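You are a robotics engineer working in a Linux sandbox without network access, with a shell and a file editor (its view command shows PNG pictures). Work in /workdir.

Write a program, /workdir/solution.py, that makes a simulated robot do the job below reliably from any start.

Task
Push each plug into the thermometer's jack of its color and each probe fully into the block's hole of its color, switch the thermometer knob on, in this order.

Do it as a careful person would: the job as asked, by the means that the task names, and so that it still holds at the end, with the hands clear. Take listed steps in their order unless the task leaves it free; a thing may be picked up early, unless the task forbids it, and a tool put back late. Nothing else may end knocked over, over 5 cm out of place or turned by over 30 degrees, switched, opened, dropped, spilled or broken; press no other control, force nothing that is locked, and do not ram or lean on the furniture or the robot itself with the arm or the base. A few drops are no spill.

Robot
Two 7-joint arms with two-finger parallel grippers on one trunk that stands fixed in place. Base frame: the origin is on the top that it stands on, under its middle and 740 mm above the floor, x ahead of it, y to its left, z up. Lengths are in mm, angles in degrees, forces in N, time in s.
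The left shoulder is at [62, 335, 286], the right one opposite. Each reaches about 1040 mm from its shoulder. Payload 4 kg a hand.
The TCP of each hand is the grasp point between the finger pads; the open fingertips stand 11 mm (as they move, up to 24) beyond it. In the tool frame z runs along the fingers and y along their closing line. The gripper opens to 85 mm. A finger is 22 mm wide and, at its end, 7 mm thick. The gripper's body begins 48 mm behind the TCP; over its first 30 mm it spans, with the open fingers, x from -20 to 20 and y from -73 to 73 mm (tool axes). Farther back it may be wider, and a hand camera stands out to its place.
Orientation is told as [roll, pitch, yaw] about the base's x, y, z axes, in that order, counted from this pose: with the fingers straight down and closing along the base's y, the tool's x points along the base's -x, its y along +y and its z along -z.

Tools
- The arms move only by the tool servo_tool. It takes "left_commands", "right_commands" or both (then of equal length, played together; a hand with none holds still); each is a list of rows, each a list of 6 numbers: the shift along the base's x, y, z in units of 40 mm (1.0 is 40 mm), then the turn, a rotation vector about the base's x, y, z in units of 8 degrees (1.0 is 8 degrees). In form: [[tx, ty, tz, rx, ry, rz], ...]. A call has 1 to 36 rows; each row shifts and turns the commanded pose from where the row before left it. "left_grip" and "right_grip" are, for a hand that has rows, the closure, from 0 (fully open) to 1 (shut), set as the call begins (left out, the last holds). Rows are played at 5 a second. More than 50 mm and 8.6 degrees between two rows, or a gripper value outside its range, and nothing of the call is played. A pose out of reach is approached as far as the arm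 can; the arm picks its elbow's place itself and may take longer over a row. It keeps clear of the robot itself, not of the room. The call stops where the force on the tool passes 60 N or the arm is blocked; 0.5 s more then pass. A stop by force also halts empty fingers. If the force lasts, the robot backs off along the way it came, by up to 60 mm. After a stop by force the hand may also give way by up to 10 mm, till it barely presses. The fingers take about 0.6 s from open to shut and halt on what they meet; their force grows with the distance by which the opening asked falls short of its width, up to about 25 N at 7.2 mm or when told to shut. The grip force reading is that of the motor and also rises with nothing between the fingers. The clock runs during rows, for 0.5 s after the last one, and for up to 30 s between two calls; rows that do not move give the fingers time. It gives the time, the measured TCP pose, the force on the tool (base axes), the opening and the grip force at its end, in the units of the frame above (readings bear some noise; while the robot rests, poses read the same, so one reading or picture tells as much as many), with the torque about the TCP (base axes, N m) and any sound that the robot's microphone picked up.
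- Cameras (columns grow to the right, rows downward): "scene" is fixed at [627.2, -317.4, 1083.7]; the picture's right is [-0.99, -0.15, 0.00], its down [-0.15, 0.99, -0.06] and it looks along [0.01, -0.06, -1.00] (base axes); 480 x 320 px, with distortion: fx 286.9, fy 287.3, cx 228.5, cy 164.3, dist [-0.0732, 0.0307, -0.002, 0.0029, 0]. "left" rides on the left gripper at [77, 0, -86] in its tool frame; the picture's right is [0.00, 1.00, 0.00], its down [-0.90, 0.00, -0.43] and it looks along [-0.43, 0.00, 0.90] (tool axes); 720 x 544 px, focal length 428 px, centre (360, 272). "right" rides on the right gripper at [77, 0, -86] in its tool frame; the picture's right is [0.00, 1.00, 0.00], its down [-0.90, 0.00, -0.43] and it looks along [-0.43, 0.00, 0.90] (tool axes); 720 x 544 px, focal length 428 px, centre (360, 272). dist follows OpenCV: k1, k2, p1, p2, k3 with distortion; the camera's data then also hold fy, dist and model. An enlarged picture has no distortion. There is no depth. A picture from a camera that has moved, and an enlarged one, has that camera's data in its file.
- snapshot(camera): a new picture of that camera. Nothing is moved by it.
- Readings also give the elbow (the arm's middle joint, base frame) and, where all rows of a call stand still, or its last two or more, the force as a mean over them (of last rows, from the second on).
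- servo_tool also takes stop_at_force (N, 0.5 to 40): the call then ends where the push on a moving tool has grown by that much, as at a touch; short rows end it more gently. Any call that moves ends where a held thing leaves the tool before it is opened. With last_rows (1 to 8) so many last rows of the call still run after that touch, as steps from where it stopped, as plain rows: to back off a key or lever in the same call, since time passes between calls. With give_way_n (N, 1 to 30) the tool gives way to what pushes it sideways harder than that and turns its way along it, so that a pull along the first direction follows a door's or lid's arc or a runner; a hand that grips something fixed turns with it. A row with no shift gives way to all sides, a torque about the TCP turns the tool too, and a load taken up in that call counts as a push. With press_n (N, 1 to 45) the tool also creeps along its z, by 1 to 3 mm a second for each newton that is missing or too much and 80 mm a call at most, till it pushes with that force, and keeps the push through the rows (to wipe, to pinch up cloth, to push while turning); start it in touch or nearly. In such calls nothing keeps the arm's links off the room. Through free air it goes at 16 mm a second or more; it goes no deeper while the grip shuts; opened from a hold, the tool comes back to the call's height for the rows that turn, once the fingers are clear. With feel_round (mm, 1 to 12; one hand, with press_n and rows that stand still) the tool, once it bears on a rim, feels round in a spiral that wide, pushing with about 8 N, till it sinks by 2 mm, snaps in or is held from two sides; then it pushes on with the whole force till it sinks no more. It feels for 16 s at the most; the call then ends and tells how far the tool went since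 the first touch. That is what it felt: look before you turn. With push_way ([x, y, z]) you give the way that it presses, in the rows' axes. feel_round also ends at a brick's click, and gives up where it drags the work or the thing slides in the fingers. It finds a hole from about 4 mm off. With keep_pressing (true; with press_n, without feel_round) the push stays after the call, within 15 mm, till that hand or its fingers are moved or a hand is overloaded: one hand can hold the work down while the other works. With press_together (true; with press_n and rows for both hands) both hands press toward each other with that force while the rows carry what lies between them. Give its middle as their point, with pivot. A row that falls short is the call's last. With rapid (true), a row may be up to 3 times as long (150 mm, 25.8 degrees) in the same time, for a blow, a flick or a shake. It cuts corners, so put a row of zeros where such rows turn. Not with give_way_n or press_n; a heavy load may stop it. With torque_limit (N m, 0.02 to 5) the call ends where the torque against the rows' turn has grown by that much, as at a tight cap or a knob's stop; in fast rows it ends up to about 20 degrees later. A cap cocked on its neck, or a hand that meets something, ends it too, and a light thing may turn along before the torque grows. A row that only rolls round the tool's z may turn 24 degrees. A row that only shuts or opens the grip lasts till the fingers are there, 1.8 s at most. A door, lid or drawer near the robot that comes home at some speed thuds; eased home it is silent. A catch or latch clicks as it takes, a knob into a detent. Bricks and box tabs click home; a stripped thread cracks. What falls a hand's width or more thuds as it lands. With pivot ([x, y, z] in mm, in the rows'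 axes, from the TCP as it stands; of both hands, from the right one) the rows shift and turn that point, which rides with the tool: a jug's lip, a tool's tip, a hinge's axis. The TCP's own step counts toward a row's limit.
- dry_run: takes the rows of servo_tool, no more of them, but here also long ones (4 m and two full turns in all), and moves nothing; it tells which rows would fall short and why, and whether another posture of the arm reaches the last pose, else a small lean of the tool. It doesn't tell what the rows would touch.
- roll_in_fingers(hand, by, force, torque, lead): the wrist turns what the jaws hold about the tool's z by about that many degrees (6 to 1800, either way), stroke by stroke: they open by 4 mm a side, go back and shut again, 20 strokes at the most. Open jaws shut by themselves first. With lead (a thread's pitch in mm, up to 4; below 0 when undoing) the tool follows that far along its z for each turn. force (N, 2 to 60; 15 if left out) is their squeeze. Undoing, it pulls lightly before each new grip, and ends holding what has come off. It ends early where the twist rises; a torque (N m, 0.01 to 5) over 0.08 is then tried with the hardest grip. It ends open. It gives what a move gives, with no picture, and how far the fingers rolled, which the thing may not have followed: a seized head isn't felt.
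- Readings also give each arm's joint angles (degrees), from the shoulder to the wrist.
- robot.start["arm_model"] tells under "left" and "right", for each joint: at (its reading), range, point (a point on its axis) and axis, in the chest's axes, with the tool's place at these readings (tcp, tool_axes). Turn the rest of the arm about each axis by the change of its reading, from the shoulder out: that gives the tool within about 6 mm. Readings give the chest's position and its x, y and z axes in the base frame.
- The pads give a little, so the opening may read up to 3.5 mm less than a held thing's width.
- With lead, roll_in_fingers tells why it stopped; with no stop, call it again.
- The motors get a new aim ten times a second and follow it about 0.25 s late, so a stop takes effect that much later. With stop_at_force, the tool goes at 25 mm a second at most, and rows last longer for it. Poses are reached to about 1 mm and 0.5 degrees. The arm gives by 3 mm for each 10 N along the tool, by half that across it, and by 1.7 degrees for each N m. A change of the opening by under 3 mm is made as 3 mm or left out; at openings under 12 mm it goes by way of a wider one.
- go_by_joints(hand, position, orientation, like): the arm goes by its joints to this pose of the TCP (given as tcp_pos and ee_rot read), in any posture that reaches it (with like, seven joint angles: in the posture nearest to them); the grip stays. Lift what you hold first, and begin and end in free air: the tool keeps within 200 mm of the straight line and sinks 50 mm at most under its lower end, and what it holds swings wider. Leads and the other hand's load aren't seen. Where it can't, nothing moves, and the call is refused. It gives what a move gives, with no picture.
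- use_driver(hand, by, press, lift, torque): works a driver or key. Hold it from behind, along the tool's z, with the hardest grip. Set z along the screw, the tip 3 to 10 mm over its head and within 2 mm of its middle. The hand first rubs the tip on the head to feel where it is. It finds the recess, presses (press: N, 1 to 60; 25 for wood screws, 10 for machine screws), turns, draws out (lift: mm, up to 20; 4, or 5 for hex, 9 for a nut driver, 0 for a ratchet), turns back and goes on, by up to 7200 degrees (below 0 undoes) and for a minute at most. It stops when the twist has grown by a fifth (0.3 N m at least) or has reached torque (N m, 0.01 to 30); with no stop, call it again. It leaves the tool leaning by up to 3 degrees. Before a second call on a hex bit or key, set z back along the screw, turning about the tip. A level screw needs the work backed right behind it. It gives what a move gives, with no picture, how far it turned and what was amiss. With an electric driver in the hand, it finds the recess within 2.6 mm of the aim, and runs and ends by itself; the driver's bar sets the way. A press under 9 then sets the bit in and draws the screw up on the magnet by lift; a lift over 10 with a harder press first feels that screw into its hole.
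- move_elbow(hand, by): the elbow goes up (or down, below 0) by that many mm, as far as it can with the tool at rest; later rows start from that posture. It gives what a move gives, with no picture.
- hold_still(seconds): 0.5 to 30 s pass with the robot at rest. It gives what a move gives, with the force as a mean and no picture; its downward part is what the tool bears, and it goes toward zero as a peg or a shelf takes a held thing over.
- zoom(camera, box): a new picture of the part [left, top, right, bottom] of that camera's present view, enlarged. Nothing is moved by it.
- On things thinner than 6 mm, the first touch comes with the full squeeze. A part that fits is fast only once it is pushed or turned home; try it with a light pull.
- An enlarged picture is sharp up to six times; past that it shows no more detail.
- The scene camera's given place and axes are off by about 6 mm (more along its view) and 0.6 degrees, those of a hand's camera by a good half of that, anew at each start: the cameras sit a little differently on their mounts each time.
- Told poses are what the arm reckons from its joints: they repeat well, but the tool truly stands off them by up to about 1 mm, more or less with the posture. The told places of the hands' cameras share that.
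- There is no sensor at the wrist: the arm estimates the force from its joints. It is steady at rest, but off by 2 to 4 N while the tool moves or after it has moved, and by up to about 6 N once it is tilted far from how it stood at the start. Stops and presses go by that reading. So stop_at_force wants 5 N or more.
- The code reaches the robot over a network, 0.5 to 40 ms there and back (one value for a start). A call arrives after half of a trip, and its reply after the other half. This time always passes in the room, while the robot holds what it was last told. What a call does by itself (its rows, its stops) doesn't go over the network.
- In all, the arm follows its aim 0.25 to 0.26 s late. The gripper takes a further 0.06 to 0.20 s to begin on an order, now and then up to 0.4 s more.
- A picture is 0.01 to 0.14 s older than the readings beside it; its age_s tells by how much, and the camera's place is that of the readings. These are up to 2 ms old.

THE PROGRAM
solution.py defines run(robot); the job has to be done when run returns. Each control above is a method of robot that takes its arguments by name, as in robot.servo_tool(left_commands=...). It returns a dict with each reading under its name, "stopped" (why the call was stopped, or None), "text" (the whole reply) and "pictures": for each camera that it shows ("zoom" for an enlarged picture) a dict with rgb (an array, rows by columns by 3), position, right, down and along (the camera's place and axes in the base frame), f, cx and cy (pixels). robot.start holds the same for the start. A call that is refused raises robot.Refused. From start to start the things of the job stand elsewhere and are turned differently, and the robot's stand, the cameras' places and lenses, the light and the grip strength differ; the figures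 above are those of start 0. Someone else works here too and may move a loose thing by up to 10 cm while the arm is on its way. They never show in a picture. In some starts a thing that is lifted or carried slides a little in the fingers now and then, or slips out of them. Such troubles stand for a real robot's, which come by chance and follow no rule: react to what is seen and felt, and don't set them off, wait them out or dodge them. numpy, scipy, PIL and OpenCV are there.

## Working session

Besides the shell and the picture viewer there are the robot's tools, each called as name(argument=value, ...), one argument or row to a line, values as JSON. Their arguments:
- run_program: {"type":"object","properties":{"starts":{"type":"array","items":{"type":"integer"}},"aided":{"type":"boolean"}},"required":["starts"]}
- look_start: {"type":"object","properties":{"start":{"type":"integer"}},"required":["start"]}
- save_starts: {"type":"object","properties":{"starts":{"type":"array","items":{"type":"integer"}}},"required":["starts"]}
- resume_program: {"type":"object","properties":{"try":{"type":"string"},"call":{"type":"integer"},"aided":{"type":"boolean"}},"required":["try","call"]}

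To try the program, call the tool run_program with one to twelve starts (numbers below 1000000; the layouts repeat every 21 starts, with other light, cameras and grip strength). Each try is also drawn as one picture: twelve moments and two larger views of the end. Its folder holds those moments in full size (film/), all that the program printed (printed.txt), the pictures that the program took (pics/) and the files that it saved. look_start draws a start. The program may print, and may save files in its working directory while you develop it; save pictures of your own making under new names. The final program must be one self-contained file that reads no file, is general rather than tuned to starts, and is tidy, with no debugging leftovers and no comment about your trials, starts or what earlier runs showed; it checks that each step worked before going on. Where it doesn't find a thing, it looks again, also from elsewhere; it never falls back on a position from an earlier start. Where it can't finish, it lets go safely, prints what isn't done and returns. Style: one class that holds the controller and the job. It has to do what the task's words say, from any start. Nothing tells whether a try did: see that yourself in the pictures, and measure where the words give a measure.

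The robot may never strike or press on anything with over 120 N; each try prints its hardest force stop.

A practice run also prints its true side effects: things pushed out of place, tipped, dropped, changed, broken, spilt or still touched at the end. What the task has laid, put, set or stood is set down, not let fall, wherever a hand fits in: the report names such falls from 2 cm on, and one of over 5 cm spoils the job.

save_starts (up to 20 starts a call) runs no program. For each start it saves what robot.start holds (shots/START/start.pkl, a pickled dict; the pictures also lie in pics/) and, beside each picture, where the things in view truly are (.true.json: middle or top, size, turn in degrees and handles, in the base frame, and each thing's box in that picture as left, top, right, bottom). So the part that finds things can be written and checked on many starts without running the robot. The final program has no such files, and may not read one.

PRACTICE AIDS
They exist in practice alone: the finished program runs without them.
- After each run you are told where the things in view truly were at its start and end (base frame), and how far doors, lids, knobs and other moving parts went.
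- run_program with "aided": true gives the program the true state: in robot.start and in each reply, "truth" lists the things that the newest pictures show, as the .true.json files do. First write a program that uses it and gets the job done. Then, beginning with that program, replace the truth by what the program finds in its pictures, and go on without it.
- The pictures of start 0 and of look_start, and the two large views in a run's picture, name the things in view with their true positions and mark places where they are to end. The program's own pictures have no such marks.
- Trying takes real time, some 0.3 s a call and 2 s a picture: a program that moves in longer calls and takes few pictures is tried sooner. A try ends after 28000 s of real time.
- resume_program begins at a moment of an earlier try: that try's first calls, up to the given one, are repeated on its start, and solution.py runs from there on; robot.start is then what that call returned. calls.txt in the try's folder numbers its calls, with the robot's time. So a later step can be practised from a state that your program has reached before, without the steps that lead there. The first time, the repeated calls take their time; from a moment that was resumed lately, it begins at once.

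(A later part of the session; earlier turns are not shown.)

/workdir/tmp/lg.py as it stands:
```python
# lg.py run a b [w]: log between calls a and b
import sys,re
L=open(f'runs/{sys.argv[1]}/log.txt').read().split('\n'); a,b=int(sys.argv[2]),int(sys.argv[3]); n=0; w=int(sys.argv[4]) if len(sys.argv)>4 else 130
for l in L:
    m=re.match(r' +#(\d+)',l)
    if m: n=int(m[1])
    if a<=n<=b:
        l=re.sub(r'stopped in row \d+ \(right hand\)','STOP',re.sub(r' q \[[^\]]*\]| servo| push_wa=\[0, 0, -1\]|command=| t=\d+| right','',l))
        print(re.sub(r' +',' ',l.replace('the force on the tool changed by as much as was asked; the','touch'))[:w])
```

```bash
cd /workdir && sed -n 420,983p src/e_job.py | head -c 29500
```

```text
        What a picture leaves open is the distance, so the part is shifted along the line of sight.
        """
        heights = []
        for side in sides:
            self.move(self.upright(hole + 11 * UP + 6.5 * side * np.cross(UP, back), back), about=self.tip(self.held))
            if not self.lower(26, 5, self.FEELING_STEP[self.held.kind]):
                self.shift(26 * UP)
                raise self.Setback("its tip does not meet the socket")
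            heights.append(self.tip_height(hole) + 0.15 * self.load())
            self.shift(5 * UP)
            self.check_hold()
        sight = self.unit(self.tip(self.held) - self.CAMERA)
        self.held.centre = self.held.centre - sight * min(heights) / (self.axes @ sight)[2]

    def brush(self, hole, back, radius):
        """Pushes cords away from a hole with the held part's tip, in a spiral just over the top."""
        tcp, axes = self.upright(hole + 0.8 * UP, back)
        self.settle((tcp, axes), self.tip(self.held))
        turns = np.linspace(0, 3, 46)
        spiral = np.minimum(turns / 2, 1)[:, None] * radius * self.heading(self.bearing(back) + 360 * turns)
        self.play([(tcp + offset, axes) for offset in spiral])
        self.shift(15 * UP)

    def approach(self, slant):
        """Brings the held part upright before its socket, and measures the rack from there."""
        colour, kind = self.held.colour, self.held.kind
        for farther in (0, 50):
            hole = self.socket(self.racks[kind], colour)
            back = self.approach_side(hole, slant)
            poses = [self.upright(hole + (55 + farther / 2) * UP + distance * back, back)
                     for distance in range((90 if kind == "plug" else 145) + farther, 40, -15)]
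            self.travel(next((pose for pose in poses if self.posture(pose, 10) is not None), poses[-1]),
                        self.CARRY_HEIGHT[kind])
            view = self.look()
            if kind in self.update_racks(view):
                break
        return view

    def aim(self, brushing):
        """Brings the held part's tip over its socket. Returns the socket, the hand's side and a view.

        A cord falls away from the hand. A probe's would fall across its own hole, unless the hand
        comes at a slant that turns its arch outward. Other cords are brushed off if `brushing`,
        a radius, says so or one shows there.
        """
        name = colour, kind = self.held.colour, self.held.kind
        slant = -35 if kind == "plug" and colour in self.from_right else 0
        first = self.approach(slant)
        if kind == "probe":
            slant = -40 * self.arch_side(first)
            first = self.approach(slant)
        hole, brushed, self.slants[name] = self.socket(self.racks[kind], colour), 0, slant
        for chance in range(5, -1, -1):
            back = self.approach_side(hole, slant)
            offset = 7 * np.cross(UP, back) + 5 * back if kind == "probe" else -4 * back
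            self.travel(self.upright(hole + 24 * UP + offset, back), self.tcp[2])
            second = self.look()
            seen = self.find_hole(second, colour, hole, 7 if kind == "plug" else 3)
            hole = hole if seen is None else seen
            before, part = self.tip(self.held), self.fit_held(first, second, hole)
            if self.opening < 0.925 * self.held_width and not self.regrips[name]:
                self.regrips[name] += 1
                raise self.Setback("it has slid to the very tips of the fingers")
            if part.misfit > 250:
                raise self.Setback("it does not sit well in the fingers")
            self.held = self.in_tool(part, second.tool)
            if chance and np.linalg.norm(np.cross(self.tip(self.held) - before, self.held.axis)) > 5:
                continue
            if not brushing and brushed < 2 and self.cords_near(second, colour, hole, 0, 8.5):
                brushing = 12 if kind == "plug" else 14 + 8 * brushed
            self.touch_top(hole, back, (1, -1) if brushing else (-1,))
            if not (brushing and chance):
                break
            self.brush(hole, back, brushing)
            brushing, brushed = 0, brushed + 1
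        return hole, back, second

    def sight_point(self, hole, back, view):
        """Checks a held probe's point against its hole, close up, and corrects its tilt in the pads."""
        self.settle(self.upright(hole + 3.5 * UP - 5.8 * np.cross(UP, back), back), self.tip(self.held))
        view = self.look_closely(view, self.tip(self.held))
        part = self.in_room(self.held, view.tool)
        step, seen = self.find_point(view, part), self.find_hole(view, part.colour, hole, 2.4)
        if step is not None:
            part.axis = self.unit(part.centre - self.tip(part) - step - (0 if seen is None else hole - seen))
            self.held = self.in_tool(part, view.tool)

    def enter(self, hole, back, view):
        """Lowers the held part's tip into the hole. True if it went in."""
        kind = self.held.kind
        inside = -3.5 if kind == "plug" else -6.5
        for _ in range(3):
            if kind == "probe":
                self.sight_point(hole, back, view)
            self.settle(self.upright(hole + 4 * UP, back), self.tip(self.held))
            height = self.tip_height(hole)
            if not self.lower(height + 9, height - 3, self.FEELING_STEP[kind]) or self.tip_height(hole) < inside:
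                return True
            if kind == "plug":
                rim = self.tcp[2]
                self.press(9, rest=3, feel_round=4)
                self.check_hold()
                return self.tip_height(hole) < inside and rim - self.tcp[2] > 2.5
            self.shift((3.5 - self.tip_height(hole)) * UP)
        return False

    def press_home(self, hole, force=16):
        """Presses the held part down, yielding to side forces, and rocks it while it sticks."""
        pin, share = self.PARTS[self.held.kind].pin, 1.0 if self.held.kind == "plug" else 0.5
        if self.tip_height(hole) > 12 - pin:
            self.shift(-(self.tip_height(hole) + pin - 6) * UP, 4, stop_at_force=12)
        ahead = self.unit(self.axes[:, 2] * (1, 1, 0))
        tilts = [share * (pitch * np.cross(UP, ahead) + roll * ahead) for pitch, roll in self.ROCKING]
        rocked = np.zeros(3)
        for _ in range(16):
            spin = Rotation.from_rotvec(tilts[0] - rocked, degrees=True).as_matrix()
            give = np.clip((self.force - self.unloaded) * (0.4, 0.4, 0), -1.5, 1.5)
            pose, rocked, height = (hole + spin @ (self.tcp - hole) + give, spin @ self.axes), tilts[0], self.tcp[2]
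            self.press(force, self.between((self.tcp, self.axes), pose, np.zeros(3), 2, 1.5), 5)
            self.check_hold()
            if self.load() < 0.7 * force or self.snapped and height - self.tcp[2] > 2:
                continue
            if self.snapped or len(tilts) == 1 or self.tip_height(hole) < -pin - 4:
                break
            tilts.pop(0)
        self.ease_off()

    def let_stand(self):
        """Lets go of the part in its socket, and draws the hand back."""
        self.held = None
        self.open_to(27)
        self.shift(10 * UP)
        self.shift(-45 * self.axes[:, 2])

    def draw_out(self):
        """Lifts the held part off its socket. False if it is still in it and needs a fresh grip.

        A socket holds harder than its rack weighs, but a part slides in it while it is twisted
        to and fro. It also creeps in the pads, by up to a third of the way.
        """
        colour, kind = self.held.colour, self.held.kind
        hole, axes = self.socket(self.racks[kind], colour), self.axes
        tip, way = self.tcp + axes @ self.tip(self.held), -1.35 * (self.PARTS[kind].loose + self.tip_height(hole))
        toward_front = np.copysign(1, self.wrap(self.racks[kind].yaw + 90 - self.bearing(axes[:, 2])))
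        twists = [self.turn(UP, toward_front * angle) @ axes for angle in (5, 10, 15, 20, 15, 10, 5, 0) * 4]
        for rise in np.arange(0, min(way, 26), 2.4):
            self.play([(tip + height * UP - turned @ self.tip(self.held), turned)
                       for height, turned in zip(np.linspace(rise, rise + 2.4, 32), twists)])
            self.check_hold()
        while way < 26 and self.tip_height(hole) < 25:
            low = self.tcp[2]
            self.shift((8 if self.tip_height(hole) < 0 else 28 - self.tip_height(hole)) * UP, 4)
            self.check_hold()
            if self.tip_height(hole) < 0 and self.load() < -4.5 or self.tcp[2] < low + 1:
                self.press(4, rest=15)
                return False
        if way < 26:
            self.seated.discard((colour, kind))
        return way < 26

    def seat(self):
        """Stands the held part over its socket, presses it in and lets go of it."""
        name = colour, kind = self.held.colour, self.held.kind
        for chance in range(self.pulls[name], self.pulls[name] + 4):
            hole, back, view = self.aim(((0, 0, 12, 12) if kind == "plug" else (0, 16, 22, 28))[min(chance, 3)])
            self.snapped = False
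            if self.enter(hole, back, view):
                self.check_hold()
                self.seated.add(name)
                self.press_home(hole)
                out = 0 if self.snapped else self.standing_out(self.look(), colour, kind)
                if out is not None and out < min(self.PARTS[kind].pin - 4, 40):
                    return self.let_stand()
            if not self.draw_out():
                self.seated.add(name)
                return self.let_stand()
        raise self.Setback("it does not go into its socket")

    def face(self, name):
        """Sets the hand before a seated part, ready to push on its end.

        Returns the hand's axes, its side, and how far the part is seen to stand out.
        """
        colour, kind = name
        size = self.PARTS[kind]
        for again in (False, True):
            end = self.socket(self.racks[kind], colour) + size.felt * UP
            for lean, swing in product((10, 14, 18, 26), (10, 0, 20, -10, 30)):
                back = self.heading(self.racks[kind].yaw - 90 + swing)
                axes = self.leaning(UP, back, lean)
                if self.posture((end + 5 * UP - axes @ self.CORNER, axes), 10) is not None:
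                    break
            self.open_to(2 * size.radius + 13)
            self.travel((end + 40 * back + 22 * UP - axes @ self.CORNER, axes), self.tcp[2])
            view = self.look()
            measured, out = kind in self.update_racks(view), self.standing_out(view, colour, kind)
            if again or measured and out is not None:
                return axes, back, max(out or 0, 2)
            self.look_down_on(name)

    def push_on_end(self, name, force):
        """Presses on a part's rear end with the fingertips on either side of its cord, which unlike
        a grip leaves it free to line up with its socket. Returns how far it then stands out, or
        None if the fingertips missed it.
        """
        size, (axes, back, seen) = self.PARTS[name[1]], self.face(name)
        end = self.socket(self.racks[name[1]], name[0]) + size.felt * UP
        tcp, out = end + (seen + 6) * UP - 5 * back - axes @ self.CORNER, -np.inf
        self.move((tcp + 35 * back, axes), right_grip=1 - (1.3 * size.radius + 1.4) / 85)
        self.settle((tcp, axes), self.CORNER)
        if self.lower((self.tcp + self.axes @ self.CORNER - end)[2] + 10, 2):
            self.press(force, rest=12)
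            out = (self.tcp + self.axes @ self.CORNER - end)[2] + 0.06 * (self.load() - 5)
            self.ease_off()
        missed = out < -2.5 or self.opening > 2 * size.radius - 0.7
        self.let_stand()
        return None if missed else out

    def comes_home(self, name):
        """Pushes a seated part, harder the second time, and feels for its end. True once it is fully in."""
        self.home.discard(name)
        for force in (None if self.snapped else 20, 30):
            if force:
                self.push_on_end(name, force)
            for _ in range(2):
                out = self.push_on_end(name, 9)
                if out is not None:
                    break
            # The arm's own error shifts all such readings alike.
            if out is not None and out < 1.1 + np.median(self.felt):
                self.felt.append(out)
                self.home.add(name)
                return True
        return False

    def grip_standing(self, name):
        """Grips a seated part from the other side than it was seated, so that its cord will fall
        differently the next time."""
        colour, kind = name
        size, part = self.PARTS[kind], Record(colour=colour, kind=kind, centre=np.zeros(3), axis=self.heading(0.0))
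        grip = self.grip(part, 33, 0, 3)
        held = self.in_tool(part, grip.pose)
        for slant in (-self.slants[name], 0, 25, -25):
            out = self.face(name)[2]
            hole = self.socket(self.racks[kind], colour)
            tcp, axes = self.upright(hole + (out - size.pin) * UP, self.approach_side(hole, slant, held), held)
            self.travel((tcp + 10 * UP - 45 * axes[:, 2], axes), self.tcp[2])
            self.settle((tcp, axes), held.centre)
            self.unloaded, self.held_width, self.upward = self.force, grip.width, grip.pose[1][2]
            self.play([], rest=4, right_grip=1.0)
            if abs(self.opening - grip.width) < 1.6:
                self.held = held
                return
            empty = self.opening < 0.3
            self.let_stand()
            if empty:
                self.seated.remove(name)
                raise self.Setback("it is not in its socket")
        raise self.Setback("it cannot be gripped in its socket")

    def take_out(self, name):
        """Draws a seated part out of its socket."""
        for _ in range(6):
            self.grip_standing(name)
            if self.draw_out():
                return
            self.let_stand()
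        raise self.Setback("it does not come out of its socket")

    # ------------------------------------------------------------------ cords in the way

    def entangled(self, colour):
        """Whether a lead that lies as it was found may be linked with another loose one."""
        others = [other for other in self.COLOURS if other != colour and (other, "plug") not in self.seated]
        if not others or any(colour in name for name in self.sources):
            return False
        plug = self.inspect((colour, "plug"))[0]
        if plug is None:
            return True
        middle = plug.centre + 110 * plug.axis
        return self.crosses(self.look_at(middle, 330, 8), colour, others, middle)

    def carry(self, point):
        """Takes the held part to a point or near it, with the hand tilted outward as its reach needs."""
        outward = self.unit((point - self.shoulder) * (1, 1, 0))
        hinge, tilt = self.unit(np.cross(self.axes[:, 2], outward)), self.angle_between(self.axes[:, 2], outward)
        for draw, share in product((0, 40, 80, 120), np.linspace(0, 1, 6)):
            axes = self.turn(hinge, share * tilt) @ self.axes
            pose = point - draw * outward - axes @ self.held.centre, axes
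            if self.posture(pose, 10) is not None and self.route(pose, 0):
                return self.travel(pose)

    def lift_clear(self, colour):
        """Lifts a lead till it hangs free of the others, and lays it back on top of them.

        It is lifted by its probe, since the light plug slips through a loop that would hitch
        round the probe. The plug touches down near the table's edge and tips over inward.
        """
        self.sweep([(colour, "probe")], 2)
        if self.take((colour, "probe"), False) is None:
            return
        probe = self.sources[colour, "probe"]
        self.loose.pop((colour, "plug"), None)
        lanes = {}
        for aside in range(-70, 71, 10):
            along = (probe.centre - self.racks["plug"].centre) @ self.table.along + aside
            lane = np.array([self.table_point(along, inward) for inward in range(60, 190, 10)])
            lanes[along] = (abs(aside - 45) / 10 + 99 * any(self.within(rack, lane, 30).any() for rack in self.racks.values())
                            + sum(max(0, 35 - self.rod_distance(lane, other).min()) for other in [probe, *self.loose.values()]))
        along = min(lanes, key=lanes.get)
        self.carry(probe.centre + 80 * probe.axis + (self.HANGING + 150) * UP)
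        for inward, height in ((50, self.HANGING + 50), (200, self.HANGING - 80), (300, 150)):
            self.carry(self.table_point(along, inward) + height * UP)
        self.loose[colour, "plug"] = Record(colour=colour, kind="plug", axis=self.table.inward,
                                            centre=self.table_point(along, 130) + self.PARTS["plug"].radius * UP)
        self.lay_down(self.spots_beside(probe))

    def reach_down(self, pose):
        """Brings the hand straight down to a pose and grips there. False if it meets something."""
        self.open_to(30)
        self.travel((pose[0] + 60 * UP, pose[1]), self.safe_height())
        self.settle((pose[0] + 22 * UP, pose[1]), self.PADS)
        if self.lower(22, 22):
            return False
        self.play([], rest=4, right_grip=1.0)
        return True

    def turn_part(self, name, turn):
        """Turns a seated part about its axis, which swings its cord round, and presses so that it
        does not ride up. The hand stands as upright as its reach allows."""
        rack = self.racks[name[1]]
        spot = self.socket(rack, name[0]) + (self.PARTS[name[1]].height - 10) * UP
        for lean, middle in product((90, 80, 70, 60), (0, -25, -50)):
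            turned = [self.leaning(UP, self.heading(rack.yaw - 90 + middle + angle), lean)
                      for angle in np.linspace(-turn / 2, turn / 2, 16)]
            poses = [(spot - axes @ self.PADS, axes) for axes in turned]
            if all(self.posture((tcp + height * UP, axes), 4) is not None for tcp, axes in poses for height in (0, 60)):
                if self.reach_down(poses[0]):
                    self.press(10, poses, 3)
                    self.ease_off()
                    self.open_to(30)
                return self.shift(-70 * self.axes[:, 2])

    def look_down_on(self, name):
        """A view of a socket from above, in which its rack could be measured."""
        colour, kind = name
        self.open_wide()
        for distance, tilt, swing in ((240, 0, 0), (300, 10, -40), (300, 10, 40), (420, 10, 0)):
            view = self.look_at(self.socket(self.racks[kind], colour), distance, tilt, swing)
            if kind in self.update_racks(view):
                return view
        raise self.Setback("its socket is not to be seen")

    def clear_socket(self, name):
        """Turns aside the seated parts whose cords arch over a socket."""
        colour, kind = name
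        order, turns = self.racks[kind].order, Counter()
        for _ in range(3 if any(kind in part for part in self.seated) else 0):
            view, hole = self.look_down_on(name), self.socket(self.racks[kind], colour)
            # Glare can discolour a disc, but a cord also shows beside it.
            across = self.cords_near(view, colour, hole, 0, 12) & self.cords_near(view, colour, hole, 15.5, 21)
            other = next((other for other in sorted(across) if (other, kind) in self.seated and turns[other] < 2), None)
            if other is None:
                return
            turns[other] += 1
            self.turn_part((other, kind), -80 if kind == "plug" or order.index(other) < order.index(colour) else 80)

    # ------------------------------------------------------------------ the leads

    def fetch(self, name):
        """Takes a part in the grip for seating, after laying it in a better place where needed."""
        self.open_wide()
        self.sweep([name])
        if self.entangled(name[0]):
            self.lift_clear(name[0])
            self.sweep([name], 2)
        for _ in range(4):
            final = self.take(name, True)
            if final:
                return
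            if final is None:
                self.tow(name)
            else:
                self.lay_down()
        raise self.Setback("it does not come to lie well")

    def install(self, name):
        """Seats one part. If it stays proud it is standing on a cord, and is seated afresh."""
        if name not in self.seated:
            with suppress(self.Setback):
                self.clear_socket(name)
            self.fetch(name)
            self.seat()
        else:
            self.look_down_on(name)
        while not self.comes_home(name):
            if self.pulls[name] == 5:
                raise self.Setback("it does not go fully in")
            self.pulls[name] += 1
            self.take_out(name)
            if self.pulls[name] % 2 == 0:
                self.lay_down()
                self.fetch(name)
            self.seat()

    def park(self, name):
        """Lays a plugged lead's probe in front, which takes its cord out from between the racks."""
        self.open_wide()
        self.sweep([name], 2)
        if self.take(name, False) is not None:
            self.lay_down()

    def recover(self):
        """After a setback, lays down what the hand still holds."""
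        if self.held and (self.held.colour, self.held.kind) in self.seated:
            self.ease_off()
            self.let_stand()
        elif self.holding():
            try:
                self.lay_down()
            except self.troubles:
                self.lower(self.tcp[2], 5)
                self.open_to(45)
                self.shift(-30 * self.axes[:, 2] + 45 * UP)
        self.held = None

    def attempt(self, step, *subject):
        """Runs a step, a second time after a setback. True if it worked."""
        for _ in range(2):
            try:
                step(*subject)
                return True
            except self.troubles as trouble:
                print(f"Setback in {step.__name__.replace('_', ' ')}", *np.ravel(subject), "-", trouble)
                self.recover()
        return False

    def install_all(self, kind, colours):
        """Brings the parts of a kind home in turn. One that fails waits till the others are done."""
        names = [(colour, kind) for colour in colours]
        for name in names * 3:
            if name not in self.home:
                self.attempt(self.install, name)
        if not self.home.issuperset(names):
            raise self.Setback(f"not every {kind} could be seated")

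    def check_row(self, kind):
        """Looks along a rack, and pushes once more on each part that does not seem to be home from
        any side. A cord may then lie under the fingertips."""
        doubtful = list(self.COLOURS)
        for swing in (0, -25, 25):
            with suppress(*self.troubles):
                if doubtful:
                    self.open_wide()
                    view = self.look_at(self.racks[kind].centre + 20 * UP, 230, 40, swing)
                    self.update_racks(view)
                    outs = {colour: self.standing_out(view, colour, kind) for colour in doubtful}
                    doubtful = [colour for colour, out in outs.items() if out is None or out > 3]
        for name in product(doubtful, [kind]):
            self.home.discard(name)
            with suppress(*self.troubles):
                self.look_down_on(name)
                out = self.push_on_end(name, 22)
                if out is not None and out < 4:
                    self.home.add(name)
        self.install_all(kind, self.COLOURS)

    def lead_order(self):
        """The colours, side by side and from the thermometer outward, so that no cord is drawn
        over a plug that still lies on the table."""
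        meter = self.racks["plug"]
        self.sweep([(colour, "plug") for colour in meter.order])
        known = [(thing.centre - self.table.front) @ self.table.along for thing in [*self.loose.values(), meter]]
        self.span = min(*known, known[-1] - 200) - 30, max(*known, known[-1] + 200) + 30
        along = {colour: (part.centre - meter.centre) @ self.table.along
                 for kind in ("probe", "plug") for (colour, other), part in self.loose.items() if other == kind}
        self.from_right = {colour for colour in meter.order if along.get(colour, np.inf) > 0}
        return sorted(meter.order, key=lambda colour: (colour in self.from_right, abs(along.get(colour, np.inf))))

    # ------------------------------------------------------------------ the knob

    def find_knob(self):
        """The knob's top, and how far it is turned from ON, by the white mark on its bar."""
        meter = self.racks["plug"]
        view = self.look_at(self.on_rack(meter, *self.KNOB_PLACE), 230, 10)
        self.update_racks(view)
        meter = self.racks["plug"]
        top = self.on_rack(meter, *self.KNOB_PLACE) + (self.KNOB_TOP - meter.top) * UP
        centres = self.plane_grid(top, 3, 0.5).reshape(-1, 1, 3)
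        best = (0.0,)
        for angle in range(-30, 121):
            along, across = self.heading(meter.yaw + angle), self.heading(meter.yaw + angle + 90)
            line = centres + np.outer(np.arange(3, 12.5), along)
            mark, left, right = (self.sample(view, view.shade, line + side * across) for side in (0, 3, -3))
            contrast = np.minimum(mark - np.maximum(left, right), 1.5).mean(1)
            best = max(best, (contrast.max(), angle, *centres[contrast.argmax(), 0]))
        if best[0] < 0.3:
            raise self.Setback("the knob's mark is not to be seen")
        return top, best[1]

    def switch_on(self):
        """Turns the knob by its bar till its mark points at ON."""
        for _ in range(4):
            self.open_wide()
            top, angle = self.find_knob()
            if abs(angle) < 10:
                return
            for flip in (0, 180):
                poses = [(top + 17 * UP, self.leaning(self.heading(self.racks["plug"].yaw + flip + now), UP, 0))
                         for now in (angle, -4)]
                if all(self.posture(pose, 10) is not None for pose in poses):
                    break
            if self.reach_down(poses[0]):
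                self.play(self.between((self.tcp, self.axes), poses[1], np.zeros(3), 20, 4), torque_limit=0.5)
                self.open_to(30)
            self.shift(70 * UP)
        raise self.Setback("the knob does not turn to ON")

    # ------------------------------------------------------------------ the job

    def work(self):
        """Does the job's three steps, each only once the one before it is done."""
        if not self.attempt(self.survey):
            raise self.Setback("the work could not be surveyed")
        order = self.lead_order()
        # Cords come off in the reverse order of their laying, or they end up linked. Those from the
        # left lie lowest between the racks, and have to come out before any other spans that gap;
        # so those from the right are parked in front, the inner ones before the outermost is drawn
        # across them.
        parked = []
        for group in (order[:-1], order[-1:]):
            self.install_all("plug", group)
            for colour in reversed(group):
                if colour in self.from_right:
                    self.attempt(self.park, (colour, "probe"))
                    parked.append(colour)
        self.check_row("plug")
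        self.install_all("probe", [colour for colour in order[::-1] if colour not in parked] + parked[::-1])
        self.check_row("probe")
        # The cords have pulled on the plugs since, so those are checked once more.
        self.check_row("plug")
        self.switched_on = self.attempt(self.switch_on)

    def run(self):
        """Puts the left arm out of the way, works, withdraws and tells what is not done."""
        with suppress(self.robot.Refused):
            self.robot.go_by_joints(hand="left", position=[150, 20, 420], orientation=[0, 0, -30],
                                    like=[70, 0, 0, 100, 0, 80, 120])
        try:
            self.work()
        except self.troubles as trouble:
            print(f"Giving up: {trouble}.")
            self.recover()
        if self.racks:
            self.go_home()
        undone = [f"the {colour} {kind} is not fully in" for kind, colour in product(self.PARTS, self.COLOURS)
                  if (colour, kind) not in self.home]
        undone += [] if self.switched_on else ["the knob is not on"]
        print(f"Not done: {'; '.join(undone)}." if undone else "All plugs and probes are in, and the knob is on.")


def run(robot):
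    ThermometerJob(robot).run()
```

```bash
cd /workdir && sed -n 420,983p src/e_job.py | tail -c +29501; cat src/a_head.py src/a2_init.py
```

```text
"""Plugs five leads into a thermometer, stands their probes in a block and switches it on.

The right arm does the work and finds everything with its hand camera. A plug or probe (a
"part") is gripped from above with the hand leaning toward its cord, so that it can be stood
upright with the hand clear of the work. A part that lies out of reach for that grip is first
fetched and laid down in front of the thermometer. Lengths are in mm and angles in degrees.
"""
from collections import Counter, defaultdict
from contextlib import suppress
from itertools import product
from types import SimpleNamespace as Record

import cv2
import numpy as np
from scipy.optimize import least_squares
from scipy.spatial.transform import Rotation

UP = np.array([0.0, 0.0, 1.0])


class ThermometerJob:
    # Each colour's hue, its tolerance and its vividness, in log-chroma.
    COLOURS = {"red": (8, 26, 0.62), "yellow": (265, 32, 0.42), "green": (200, 36, 0.50),
               "blue": (132, 28, 0.40), "purple": (70, 32, 0.50)}
    # Blurred against wood, these colours pass through grey and lose so many pixels at an edge.
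    THINNING = {"blue": 0.7}
    # The parts: radius and half length of the body, length of the pin or needle, the depth down to
    # which that is loose in its socket, and the height of the rear end over the rack when the
    # part is home, as seen and as felt.
    PARTS = {"plug": Record(radius=6.0, half=14.0, pin=14.0, loose=3.0, height=28.5, felt=27.3),
             "probe": Record(radius=7.0, half=20.0, pin=70.0, loose=22.0, height=39.2, felt=39.2)}
    # Length of the cone in which a needle ends.
    POINT = 5.0
    # Thermometer and block: height, and reach in front of and behind the row of sockets.
    RACKS = {"plug": Record(top=34.0, front=84.0, back=20.0),
             "probe": Record(top=80.0, front=30.0, back=30.0)}
    RACK_HALF, SOCKET_STEP, DISC_RADIUS = 115.0, 42.0, 14.0
    KNOB_PLACE, KNOB_TOP = (78.0, -52.0), 53.0
    TABLE_DEPTH = 425.0
    # How far a rack is slid aside to make room for the fingers.
    NUDGE = 16.0
    # How far apart a lead's ends may be with its cord slack, and how high the parts are carried.
    SLACK_REACH, CARRY_HEIGHT = 255.0, {"plug": 110.0, "probe": 190.0}
    # How far a lead hangs down from its held probe, and its length from plug to needle point.
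    HANGING, LEAD = 415.0, 475.0
    # How far a row lowers a tip that feels its way; a probe tilts in the pads if it lands hard.
    FEELING_STEP = {"plug": 3.0, "probe": 1.2}
    # The hand camera, the middle of the pads and the fingertips' lower corner, in the tool frame.
    CAMERA, PADS, CORNER = np.array([[77.0, 0.0, -86.0], [0.0, 0.0, 14.0], [-11.0, 0.0, 24.0]])
    # The tool's axes where its orientation reads zero.
    DOWNWARD = np.diag([-1.0, 1.0, -1.0])
    # A part that sticks in its socket is rocked through these tilts: away from the hand, and sideways.
    ROCKING = ((1.5, 0), (4, 0), (7, 0), (2, 2.5), (2, -2.5), (-2, 0), (-5, 0), (1.5, 0))

    class Setback(Exception):
        """A step did not work out and has to be tried afresh."""

    def __init__(self, robot):
        self.robot = robot
        model = robot.start["arm_model"]["right"]
        joints = np.array(model["point"] + [model["tcp"]]) + robot.start["chest position"]
        self.shoulder = np.array([*joints[0, :2], joints[1, 2]])
        self.upper, self.fore, self.hand = np.linalg.norm(np.diff(joints[1::2], axis=0), axis=1)
        self.links = list(zip(joints, np.array(model["axis"]), model["at"]))
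        self.mount, self.offsets = np.zeros(6), np.zeros(7)
        self.table, self.span, self.overview = None, None, []
        self.held, self.held_width, self.upward = None, 0.0, None
        self.unloaded, self.snapped = np.zeros(3), False
        self.racks, self.loose, self.sources, self.missed = {}, {}, {}, defaultdict(list)
        # A part counts as seated once it stands in its socket, and as home once felt to be fully in.
        self.seated, self.home, self.from_right = set(), set(), set()
        self.slants, self.felt, self.switched_on = {}, [0.0], False
        self.pulls, self.regrips, self.nudges = Counter(), Counter(), Counter()
        self.troubles = self.Setback, robot.Refused, ValueError
        self.read(robot.start)
```

```bash
cd /workdir && export PYTHONPATH=$PYTHONPATH:tmp && python tmp/lg.py 050_start201 555 600
```

```text
 #555 12 press_n=9.0 [812. 288. 133.6] F [-2.5 -0.7 7.8] w 11.3 
 #556 6 press_n=3.0 [811.9 287.8 133.7] F [-1.8 0.4 4.5] w 11.3 
 #557 3 grip=0.68 [812. 287.4 131.6] F [-0.1 0.8 0.5] w 27.1 
 #558 1 [812.2 287.5 141. ] F [-2.2 1.1 -0.8] w 27.1 
 #559 3 [819. 243.5 149.3] F [-0.4 -1.8 -1.3] w 27.1 
< push_on_end 0.04
> install ((blue,probe))
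> clear_socket ((blue,probe))
 #560 11 [826.3 198.4 232.4] F [ 0.2 0.1 -0.5] w 27.1 
 #561 3 grip=0.0 [826.6 198.4 232.4] F [-0.2 0.1 -1. ] w 85.2 
 #562 6 [767.3 252.8 215.6] F [ 0.3 0. -1.2] w 85.2 
 #563 snapshot
< cords_near {'purple'}
< cords_near {'purple'}
> turn_part ((purple,probe),80)
 #564 3 grip=0.65 [767.2 253. 215.9] F [-1.1 -0.4 -0.9] w 30.7 
 #565 17 [807.2 303.3 182.6] F [-0.1 -0.1 -0.6] w 30.7 
 #566 3 [807.1 304.1 144.9] F [-0.1 -1.6 0.9] w 30.7 
 #567 8 stop_at=6 [807.5 303.3 122.3] F [1.9 1.5 2.8] w 30.7 
 #568 4 grip=1.0 [807.5 303.3 122.3] F [1.9 1.4 2.9] w 13.2 
 #569 19 press_n=10.9 [810. 302.7 122.3] F [-4.2 -2.7 9.7] w 13.2 
 #570 6 press_n=3.9 [809.8 302.7 122.3] F [-2.7 -1.5 5. ] w 13.2 
 #571 3 grip=0.65 [809.8 302.7 122.2] F [-1.5 -0.8 -1.7] w 30.5 
 #572 4 [806.9 289.8 183.8] F [-2.8 0.5 -5.8] w 30.5 
 #573 3 grip=0.0 [807.6 289.7 182.7] F [ 0.2 -1. -4.3] w 84.5 
 #574 6 [767.3 253.1 218.5] F [ 1.6 0. -1.4] w 84.5 
 #575 2 [767.2 252.4 216.6] F [ 1.6 -0.4 -2.1] w 84.5 
 #576 snapshot
 #577 9 [713. 240.1 261.7] F [ 1.4 0. -9.7] w 84.0 
 #578 2 [713.4 239.2 264.3] F [ 1.3 -0.8 -8.9] w 84.0 
 #579 snapshot
 #580 11 [788.5 223.1 264.8] F [-1.6 0.9 -8.4] w 84.0 
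 #581 snapshot
 #582 7 [767.7 198.6 383. ] F [-0.4 1.1 -8.1] w 84.0 
 #583 snapshot
!! clear_socket its socket is not to be seen
 #584 3 grip=0.0 [767.7 198.6 382.8] F [-0.2 1.4 -8.1] w 84.0 
> sweep (((blue,probe)))
 #585 9 [600.1 89.2 348.1] F [-0.4 0.1 -1.2] w 85.2 heard: thud
 #586 2 [601. 90. 345.8] F [ 0.1 -1.4 1.1] w 85.2 
 #587 snapshot
loose (<yellow probe c=[627.1 52.7 7. ] hd=57 sl=0 m=0.09>,<blue probe c=[932.2 76.7 7. ] hd=145 sl=0 m=0.05>)
< entangled False
> inspect ((blue,probe))
 #588 16 [931.7 4.9 144.2] F [-2.7 -1.7 0.3] w 85.2 
 #589 snapshot
< inspect (<blue probe c=[932.2 77.1 7. ] hd=144 sl=0 m=0.07>,<view 589>)
 truth [956. 59.4 7. ] hd 145.0 tilt 90 err [ 0.6 0.2 -0. ]
< choose_grip <grip 33 0 7 r0 cost 0>
< choose_grip None
> hover (<blue probe c=[932.2 77.1 7. ] hd=144 sl=0 m=0.07>,<view 589>,<grip 33 0 7 r0 cost 0>)
 #590 3 grip=0.47 [931.7 4.9 144.1] F [-2.5 -1.6 0.5] w 45.1 
 #591 20 [920.2 84.9 81.4] F [-1.3 1.1 1.3] w 45.1 
 #592 snapshot
< hover <blue probe c=[932.2 77.1 6.9] hd=144 sl=0 m=0.14>
 truth [956. 59.4 7. ] hd 145.0 tilt 90 err [ 0.5 0.1 -0.1]
> pick (<blue probe c=[932.2 77.1 6.9] hd=144 sl=0 m=0.14>,<grip 33 0 7 r0 cost -1>)
 #593 3 grip=0.71 [920.2 84.7 81.4] F [-1. 0.4 -0.3] w 25.2 
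 #594 3 [921.2 84.4 42.1] F [0.9 1.1 0.5] w 25.2 
 #595 7 stop_at=6 [921.9 84.5 25.6] F [-1.3 -2.5 4.2] w 24.7 
 #596 4 grip=1.0 [921.9 84.4 25.9] F [-1.2 -1.8 3.6] w 13.2 
 #597 4 [920.9 83.9 68.6] F [ 1.1 -0.6 -0.5] w 13.2 
 #598 snapshot
< snagged False
> seat ()
 #599 22 [766.6 139.7 237.2] F [-0.6 0.5 -0.8] w 13.2 
 #600 snapshot
```

```bash
cd /workdir && export PYTHONPATH=$PYTHONPATH:tmp && python tmp/raw.py 1 2 050_start201:563,576,579,583 && cat src/d_move.py
```

```text
    # ------------------------------------------------------------------ reach and clearance

    def posture(self, pose, spare=0.0):
        """Joint angles for a pose with the forearm unrolled; None near a limit or singularity."""
        tcp, axes = pose
        line = tcp - self.hand * axes[:, 2] - self.shoulder
        reach = np.linalg.norm(line)
        if not 300 < reach < self.upper + self.fore - 9 - spare:
            return None
        at_shoulder, at_wrist = (np.degrees(np.arccos((a * a + reach ** 2 - b * b) / (2 * a * reach)))
                                 for a, b in ((self.upper, self.fore), (self.fore, self.upper)))
        bend = self.angle_between(line, axes[:, 2]) - at_wrist
        if not -40 < bend < 112 - spare / 2:
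            return None
        hinge = self.unit(np.cross(line, axes[:, 2]))
        arm = self.turn(hinge, -at_shoulder) @ line / reach
        roll = np.degrees(np.arctan2(axes[:, 0] @ hinge, -axes[:, 1] @ hinge))
        if abs(roll) > 160 - spare or arm[2] < -0.2:
            return None
        swing = self.bearing(arm)
        twist = np.degrees(np.arctan2(hinge @ np.cross(self.heading(swing + 90), arm),
                                      hinge @ self.heading(swing + 90)))
        return np.array([swing, self.angle_between(arm, UP), twist, at_shoulder + at_wrist, 0, bend, roll])

    def strain(self, pose):
        """A cost for poses close to the shoulder, or with the wrist straight or rolled far."""
        joints = self.posture(pose)
        return 1.5 * max(0, joints[3] - 108) + 0.5 * max(0, 10 - joints[5]) + max(0, -100 - joints[6])

    def hand_balls(self, opening):
        """Balls (x, y, z, radius in the tool frame) that cover the fingers, and the rest."""
        tip, half = self.finger_reach(opening), opening / 2
        fingers = [(x, side * (half + 3.5), tip - z, 4.5)
                   for x, side, z in product((-7, 0, 7), (-1, 1), (4, 12, 20, 28))]
        body = [(0, side * y, z, radius) for side in (-1, 1) for y, z, radius in (
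            (half + 9, tip - 32, 12), (half + 17, tip - 54, 14), (half / 2 + 38, -55, 15),
            (52, -74, 17), (24, -68, 21), (0, -68, 21))]
        body += [(x, y, z, 6) for x, y, z in product((75, 93), (-9, 9), (-106, -84))]
        body += [(58, y, -148, 26) for y in (-26, 0, 26)]
        body += [(-42, y, z, 15) for y, z in product((-10, 10), (-97, -120))]
        body += [(0, 0, -z, 46) for z in range(125, 330, 40)]
        return np.array(fingers, float), np.array(body, float)

    def rod_distance(self, points, part, tail=10.0):
        """How far points are from the surface of a part and of a straight `tail` of its cord."""
        size = self.PARTS[part.kind]
        offset = points - part.centre
        along = offset @ part.axis
        return np.min([np.linalg.norm(offset - np.clip(along, low, high)[:, None] * part.axis, axis=1) - radius
                       for low, high, radius in ((3 - size.half, size.half, size.radius),
                                                 (-size.half - size.pin, size.half + tail, 2.2))], 0)

    def clearance(self, pose, balls, table=True):
        """The least gap between balls on the tool and the table, wall, racks and seated parts."""
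        points = pose[0] + balls[:, :3] @ pose[1].T
        gaps = [points[:, 2] if table else np.full(len(points), np.inf)]
        if self.table:
            inward = (points - self.table.front) @ self.table.inward
            gaps.append(self.TABLE_DEPTH - inward)
            # Nothing is known of the room beside the table, so the arm does not stretch out there.
            gaps.append(np.maximum(inward + 110, 850 - np.linalg.norm((points - self.shoulder)[:, :2], axis=1)))
        boxes = [(self.on_rack(rack, 0, (rack.back - rack.front) / 2), rack.yaw, self.RACK_HALF,
                  (rack.back + rack.front) / 2, rack.top) for rack in self.racks.values()]
        if "plug" in self.racks:
            meter = self.racks["plug"]
            boxes.append((self.on_rack(meter, *self.KNOB_PLACE), meter.yaw, 8, 15, self.KNOB_TOP))
        for centre, yaw, length, width, top in boxes:
            local = np.abs((points - centre) @ self.turn(UP, yaw)) - (length, width, 0)
            local[:, 2] = points[:, 2] - top
            gaps.append(np.linalg.norm(np.maximum(local, 0), axis=1) + np.minimum(local.max(1), 0))
        gaps += [self.rod_distance(points, self.seated_part(*name)) for name in self.seated]
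        return float((np.min(gaps, 0) - balls[:, 3]).min())

    @staticmethod
    def between(start, end, about, step, turn=7.5):
        """Poses from after `start` up to `end` that carry the tool's point `about` straight."""
        first, last = (tcp + axes @ about for tcp, axes in (start, end))
        spin = Rotation.from_matrix(end[1] @ start[1].T).as_rotvec(degrees=True)
        length = np.linalg.norm(last - first) + np.radians(np.linalg.norm(spin)) * np.linalg.norm(about)
        count = int(max(1, np.ceil(length / step), np.ceil(np.linalg.norm(spin) / turn)))
        shares = np.arange(1, count + 1) / count
        turned = Rotation.from_rotvec(np.outer(shares, spin), degrees=True).as_matrix() @ start[1]
        return [(first + share * (last - first) - axes @ about, axes) for share, axes in zip(shares, turned)]

    def drawn_in(self, poses, about, centre, limit):
        """The poses, shifted level so that the tool's point `about` strays no farther from
        `centre` than `limit`, or than it is in the first or last of them."""
        offsets = [tcp + axes @ about - centre for tcp, axes in poses]
        limit = max(limit, np.linalg.norm(offsets[0]), np.linalg.norm(offsets[-1]))
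        excess = [np.linalg.norm(offset[:2]) - np.sqrt(max(limit ** 2 - offset[2] ** 2, 0)) for offset in offsets]
        return [(tcp - max(over, 0) * self.unit(offset * (1, 1, 0)), axes)
                for (tcp, axes), offset, over in zip(poses, offsets, excess)]

    def raised(self, pose, level, draw, ease):
        """A pose lifted to `level`, drawn toward the shoulder and eased toward an unbent wrist."""
        tcp, axes = pose
        lift, outward = max(level - tcp[2], 0), self.unit((tcp - self.shoulder) * (1, 1, 0))
        easy = self.unit(outward / 2 - UP)
        tilt = self.turn(self.unit(np.cross(axes[:, 2], easy)),
                         ease * min(lift / 80, 1) * self.angle_between(axes[:, 2], easy))
        return tcp + lift * UP - outward * min(draw, lift / 2), tilt @ axes

    def route(self, goal, height):
        """Poses that lead to the goal at `height` or as much above it as needed; None if none."""
        start, balls = (self.tcp, self.axes), np.vstack(self.hand_balls(self.opening))
        if self.held:
            size = self.PARTS[self.held.kind]
            rod = self.held.centre + np.outer(np.linspace(2 - size.half - size.pin, size.half, 9), self.held.axis)
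            balls = np.vstack([balls, np.c_[rod, np.full(9, 3.0)]])
        margin = min(8.0, self.clearance(start, balls) - 1.5, self.clearance(goal, balls) - 1.5)
        middle = (start[0] + goal[0]) / 2
        outward = self.unit((middle - self.shoulder) * (1, 1, 0))
        upright = (self.shoulder * (1, 1, 0) + outward * min(540, (middle - self.shoulder) @ outward)
                   + middle[2] * UP, self.leaning(outward, UP, 0))
        for ease, via, rise, draw in product((0, 0.4, 0.8), ([], [upright]), (0, 30, 70, 120, 180), (0, 60)):
            level = max(height, min(start[0][2], goal[0][2])) + rise
            stops = [start] + [self.raised(pose, level, draw, ease) for pose in [start] + via + [goal]] + [goal]
            poses = [start] + [pose for a, b in zip(stops, stops[1:]) if a[0] is not b[0]
                               for pose in self.between(a, b, np.zeros(3), 22 if self.held else 36)]
            poses = self.drawn_in(poses, -self.hand * UP, self.shoulder, self.upper + self.fore - 25)
            if self.held and (self.held.colour, "plug") in self.seated:
                poses = self.drawn_in(poses, self.held.centre + 30 * self.held.axis,
                                      self.socket(self.racks["plug"], self.held.colour) + 40 * UP, self.SLACK_REACH)
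            poses = [pose for a, b in zip(poses, poses[1:]) for pose in self.between(a, b, np.zeros(3), 45, 8)]
            joints = [self.posture(pose) for pose in poses]
            wound = np.sum(self.wrap(np.diff([self.bearing(axes[:, 1]) for _, axes in poses])))
            if (all(q is not None for q in joints[6:] + joints[-1:]) and not (self.held and abs(wound) > 240)
                    and np.all(np.abs(np.diff([q[6] for q in joints if q is not None])) < 60)
                    and all(self.clearance(pose, balls) >= margin for pose in poses)):
                return poses
        return None

    # ------------------------------------------------------------------ motion

    def read(self, reply):
        self.opening, self.joints = reply["right_grip_width"], reply["right_joint angles"]
        self.force, self.hinges = np.array(reply["right_force"], float), self.joint_axes(self.joints)
        axes = Rotation.from_euler("xyz", reply["right_ee_rot"], degrees=True).as_matrix() @ self.DOWNWARD
        self.tcp, self.axes = self.corrected((np.array(reply["right_tcp_pos"]), axes), self.hinges, self.offsets)
        return reply

    def play(self, poses, rest=0, **options):
        """Leads the tool through poses, then rests for some rows. Returns the last reply."""
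        rows, (tcp, axes) = [], (self.tcp, self.axes)
        for pose in poses:
            spin = Rotation.from_matrix(pose[1] @ axes.T).as_rotvec(degrees=True)
            rows.append([*((pose[0] - tcp) / 40).tolist(), *(spin / 8).tolist()])
            tcp, axes = pose
        rows += [[0.0] * 6] * rest
        for first in range(0, len(rows), 36):
            reply = self.read(self.robot.servo_tool(right_commands=rows[first:first + 36], **options))
            self.snapped |= "snap" in reply["text"]
            if reply["stopped"]:
                break
        return reply

    def move(self, pose, step=20.0, about=(0.0, 0.0, 0.0), **options):
        return self.play(self.between((self.tcp, self.axes), pose, np.array(about), step), **options)

    def shift(self, offset, step=20.0, **options):
        return self.move((self.tcp + offset, self.axes), step, **options)

    def settle(self, pose, about):
        """Moves to a pose and trims what the arm misses sideways at the tool's point `about`."""
        self.move(pose, about=about, rest=1)
        for _ in range(2):
            miss = (pose[0] + pose[1] @ about - self.tcp - self.axes @ about) * (1, 1, 0)
            if np.linalg.norm(miss) < 0.8:
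                break
            self.shift(miss, rest=1)

    def open_to(self, width):
        return self.play([], rest=3, right_grip=float(np.clip(1 - width / 85, 0, 1)))

    def open_wide(self):
        """Opens the empty hand. Fingers that lie level among cords first dip and draw out lengthwise,
        so that a cord on them slides off."""
        tips, back = self.tcp + self.axes @ self.PADS, -self.axes[:, 2] * (1, 1, 0)
        for lean in (55, 45, 35) if self.axes[2, 2] > -0.5 else ():
            axes = self.leaning(UP, self.unit(back), lean)
            poses = [(tips - axes @ self.PADS - draw * axes[:, 2], axes) for draw in (10, 90)]
            if all(self.posture(pose, 6) is not None for pose in poses):
                self.play(self.between((self.tcp, self.axes), poses[0], self.PADS, 20) + self.between(*poses, self.PADS, 20))
                break
        self.open_to(85)

    def load(self):
        """How hard the hand bears down, against the reading before it last felt its way down."""
        return self.force[2] - self.unloaded[2]

    def press(self, force, poses=(), rest=6, **options):
        self.play(poses, rest, press_n=float(np.clip(force + self.unloaded[2], 1, 45)), push_way=[0, 0, -1], **options)

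    def ease_off(self):
        """Takes back a press, which otherwise outlasts its call."""
        self.press(3)

    def lower(self, depth, early, step=3.0):
        """Lowers the hand till it touches something. True if it did.

        The force reading can jump as the arm sets off, so a touch in the first `early` mm
        only counts when it comes again.
        """
        top, self.unloaded = self.tcp[2], self.force
        for _ in range(3):
            touched = self.shift((top - depth - self.tcp[2]) * UP, step, stop_at_force=6)["stopped"]
            if not touched or top - self.tcp[2] > early:
                break
        return bool(touched)

    def travel(self, goal, height=0.0):
        """Goes to a pose by a clear route."""
        for _ in range(5):
            poses = self.route(goal, height)
            if poses:
                before, stopped = self.force, self.play(poses, rest=1)["stopped"] or ""
                if np.linalg.norm(self.force) > np.linalg.norm(before) + 12 or "passed its limit" in stopped:
                    self.shift(30 * UP)
                    raise self.Setback("the hand has met something on its way")
                if not stopped and 2 < np.linalg.norm(self.tcp - goal[0]) < 12:
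                    self.move(goal, rest=1)
                self.check_hold()
                if np.linalg.norm(self.tcp - goal[0]) < 5 and np.trace(self.axes.T @ goal[1]) > 2.997:
                    return
                # A tug of the cord reads as if the part had left the fingers.
                if "left the tool" in stopped:
                    continue
            elif self.held:
                break
            self.unwind(self.tcp * (1, 1, 0) + max(self.tcp[2], 190) * UP, self.axes)
        raise self.Setback("the hand does not get where it is sent")

    def unwind(self, tcp, axes):
        """Lifts the hand and takes it to a pose, or near it, with the arm in its usual posture."""
        self.shift(max(0, 190 - self.tcp[2]) * UP)
        if abs(self.joints[2]) > 45:
            with suppress(self.robot.Refused):
                self.read(self.robot.move_elbow(hand="right", by=300))
        angles = Rotation.from_matrix(axes @ self.DOWNWARD).as_euler("xyz", degrees=True)
        for draw in (0, 60, 120):
            place = tcp + draw * self.unit((self.shoulder - tcp) * (1, 1, 0))
            joints = self.posture((place, axes))
            if joints is None:
                continue
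            for like in (joints.tolist(), self.joints):
                with suppress(self.robot.Refused):
                    self.read(self.robot.go_by_joints(hand="right", position=place.tolist(),
                                                      orientation=angles.tolist(), like=like))
                    return

    def go_home(self):
        """Takes the empty hand high over the table's edge, and the arm into its usual posture."""
        outward = self.unit((self.racks["plug"].centre - self.shoulder) * (1, 1, 0))
        home = self.shoulder + 560 * outward + 40 * UP, self.leaning(UP, -outward, 48)
        with suppress(self.Setback):
            self.travel(home, self.safe_height())
        if np.abs(self.posture(home) - self.joints).max() > 45:
            self.unwind(*home)

    def holding(self):
        return bool(self.held) and self.opening > 0.6 * self.held_width - 1.1

    def check_hold(self):
        if self.held and not self.holding():
            raise self.Setback("it slipped from the fingers")

    # ------------------------------------------------------------------ looking about

    def look(self):
        return self.view_of(self.robot.snapshot(camera="right")["pictures"]["right"])

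    def look_closely(self, view, point):
        """An enlarged picture of a point of the tool frame, which an ordinary view helps to aim."""
        x, y = self.project(view, view.tool[0] + view.tool[1] @ point).round().astype(int).tolist()
        y = min(y, view.shade.shape[0] - 45)
        return self.view_of(self.robot.zoom(camera="right", box=[x - 60, y - 45, x + 60, y + 45])["pictures"]["zoom"])

    def safe_height(self):
        """How high the empty hand travels to pass over the cords of what is seated."""
        return max([120.0] + [self.RACKS[kind].top + 150 for _, kind in self.seated])

    def look_at(self, target, distance, tilt=12.0, swing=0.0):
        """Takes a picture of a place from about that distance, tilt and swing round it."""
        _, lift, swivel, _, roll, bend, _ = self.joints
        if self.racks and (lift < -10 or abs(swivel) > 60 or abs(roll) > 90 or bend < 0):
            self.go_home()
        home = self.table.yaw - 90 if self.table else self.bearing(self.shoulder - target)
        balls = np.vstack(self.hand_balls(self.opening))
        choices = product((0, 40, 90, 160), (0, -12, 12, 24), (0, -25, 25, -50, 50, -75))
        for farther, steeper, aside in sorted(choices, key=lambda c: c[0] / 3 + abs(c[1]) + abs(c[2]) / 3):
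            side, slant = self.heading(home + swing + aside), np.radians(tilt + steeper)
            axes = self.leaning(UP, side, 74.5 - tilt - steeper)
            camera = target + (distance + farther) * (UP * np.cos(slant) + side * np.sin(slant))
            pose = camera - axes @ self.CAMERA, axes
            if (self.posture(pose, 10) is not None and self.clearance(pose, balls) > 30
                    and self.route(pose, self.safe_height())):
                self.travel(pose, self.safe_height())
                return self.look()
        raise self.Setback("no place to look from")

    def update_racks(self, view):
        """Measures anew the racks that the view shows, and returns their kinds."""
        seen = set()
        for kind, rack in self.racks.items():
            for half in (10, 130):
                found = self.find_rack(view, kind, rack.centre, half, rack)
                found = found and self.refine_rack(view, found)
                if found:
                    self.racks[kind] = found
                    seen.add(kind)
                    break
        return seen

    def survey(self):
        """Finds the thermometer, the block and the table, and calibrates the hand camera."""
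        for direction in (5, -20, 30, 5):
            target = (self.shoulder + 520 * self.heading(direction)) * (1, 1, 0)
            view = self.look_at(target, 520, 10 if direction else 25)
            racks = {kind: self.find_rack(view, kind, target, 320) for kind in self.RACKS}
            table = all(racks.values()) and self.find_table(view, racks["plug"])
            if table:
                break
        else:
            raise self.Setback("the thermometer and the block are not to be seen")
        self.racks, self.table = racks, table
        middle = sum(rack.centre for rack in racks.values()) / 2
        views = [view] + [self.look_at(middle, *stance)
                          for stance in ((300, 15, 0), (300, 8, 45), (280, 25, -60), (240, 42, 0))]
        for kind, rack in racks.items():
            found = filter(None, (self.find_rack(view, kind, rack.centre, 60) for view in views))
            self.racks[kind] = max(found, key=lambda seen: seen.faintest)
        mount, offsets, error = self.calibrate(views)
        if error > 0.6 or min(rack.faintest for rack in self.racks.values()) < 0.4:
            raise self.Setback("the pictures of the sockets do not agree")
        self.mount, self.offsets = mount, offsets
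        for view in views:
            view.origin, view.axes = self.mounted(view, mount, offsets)
        self.play([], rest=1)
        self.update_racks(views[1])
        self.table = self.find_table(views[0], self.racks["plug"]) or self.table

    def note_parts(self, view, colours):
        """Remembers where the view shows loose parts, and returns the names of those."""
        found = {}
        for colour in colours:
            for part in reversed(self.find_parts(view, colour)):
                found[colour, part.kind] = part
        self.loose.update(found)
        return set(found)

    def table_point(self, along, inward):
        """A point of the table, measured along it from the thermometer and in from its edge."""
        middle = (self.racks["plug"].centre - self.table.front) @ self.table.along
        return self.table.front + (middle + along) * self.table.along + inward * self.table.inward

    def sweep(self, wanted, looks=1):
        """Looks over the table, part by part, till all the wanted parts have been seen."""
        self.loose, self.overview = {}, []
        for along, inward, distance, tilt, swing in ((-90, 190, 460, 8, 0), (230, 180, 430, 15, -30),
                                                     (0, 230, 380, 0, 0), (-200, 200, 380, 15, 40),
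                                                     (380, 220, 400, 20, -45), (0, 80, 380, 25, 0)):
            view = self.look_at(self.table_point(along, inward), distance, tilt, swing)
            self.update_racks(view)
            self.note_parts(view, self.COLOURS)
            self.overview.append(view)
            if set(wanted) <= set(self.loose) and len(self.overview) >= looks:
                break
```

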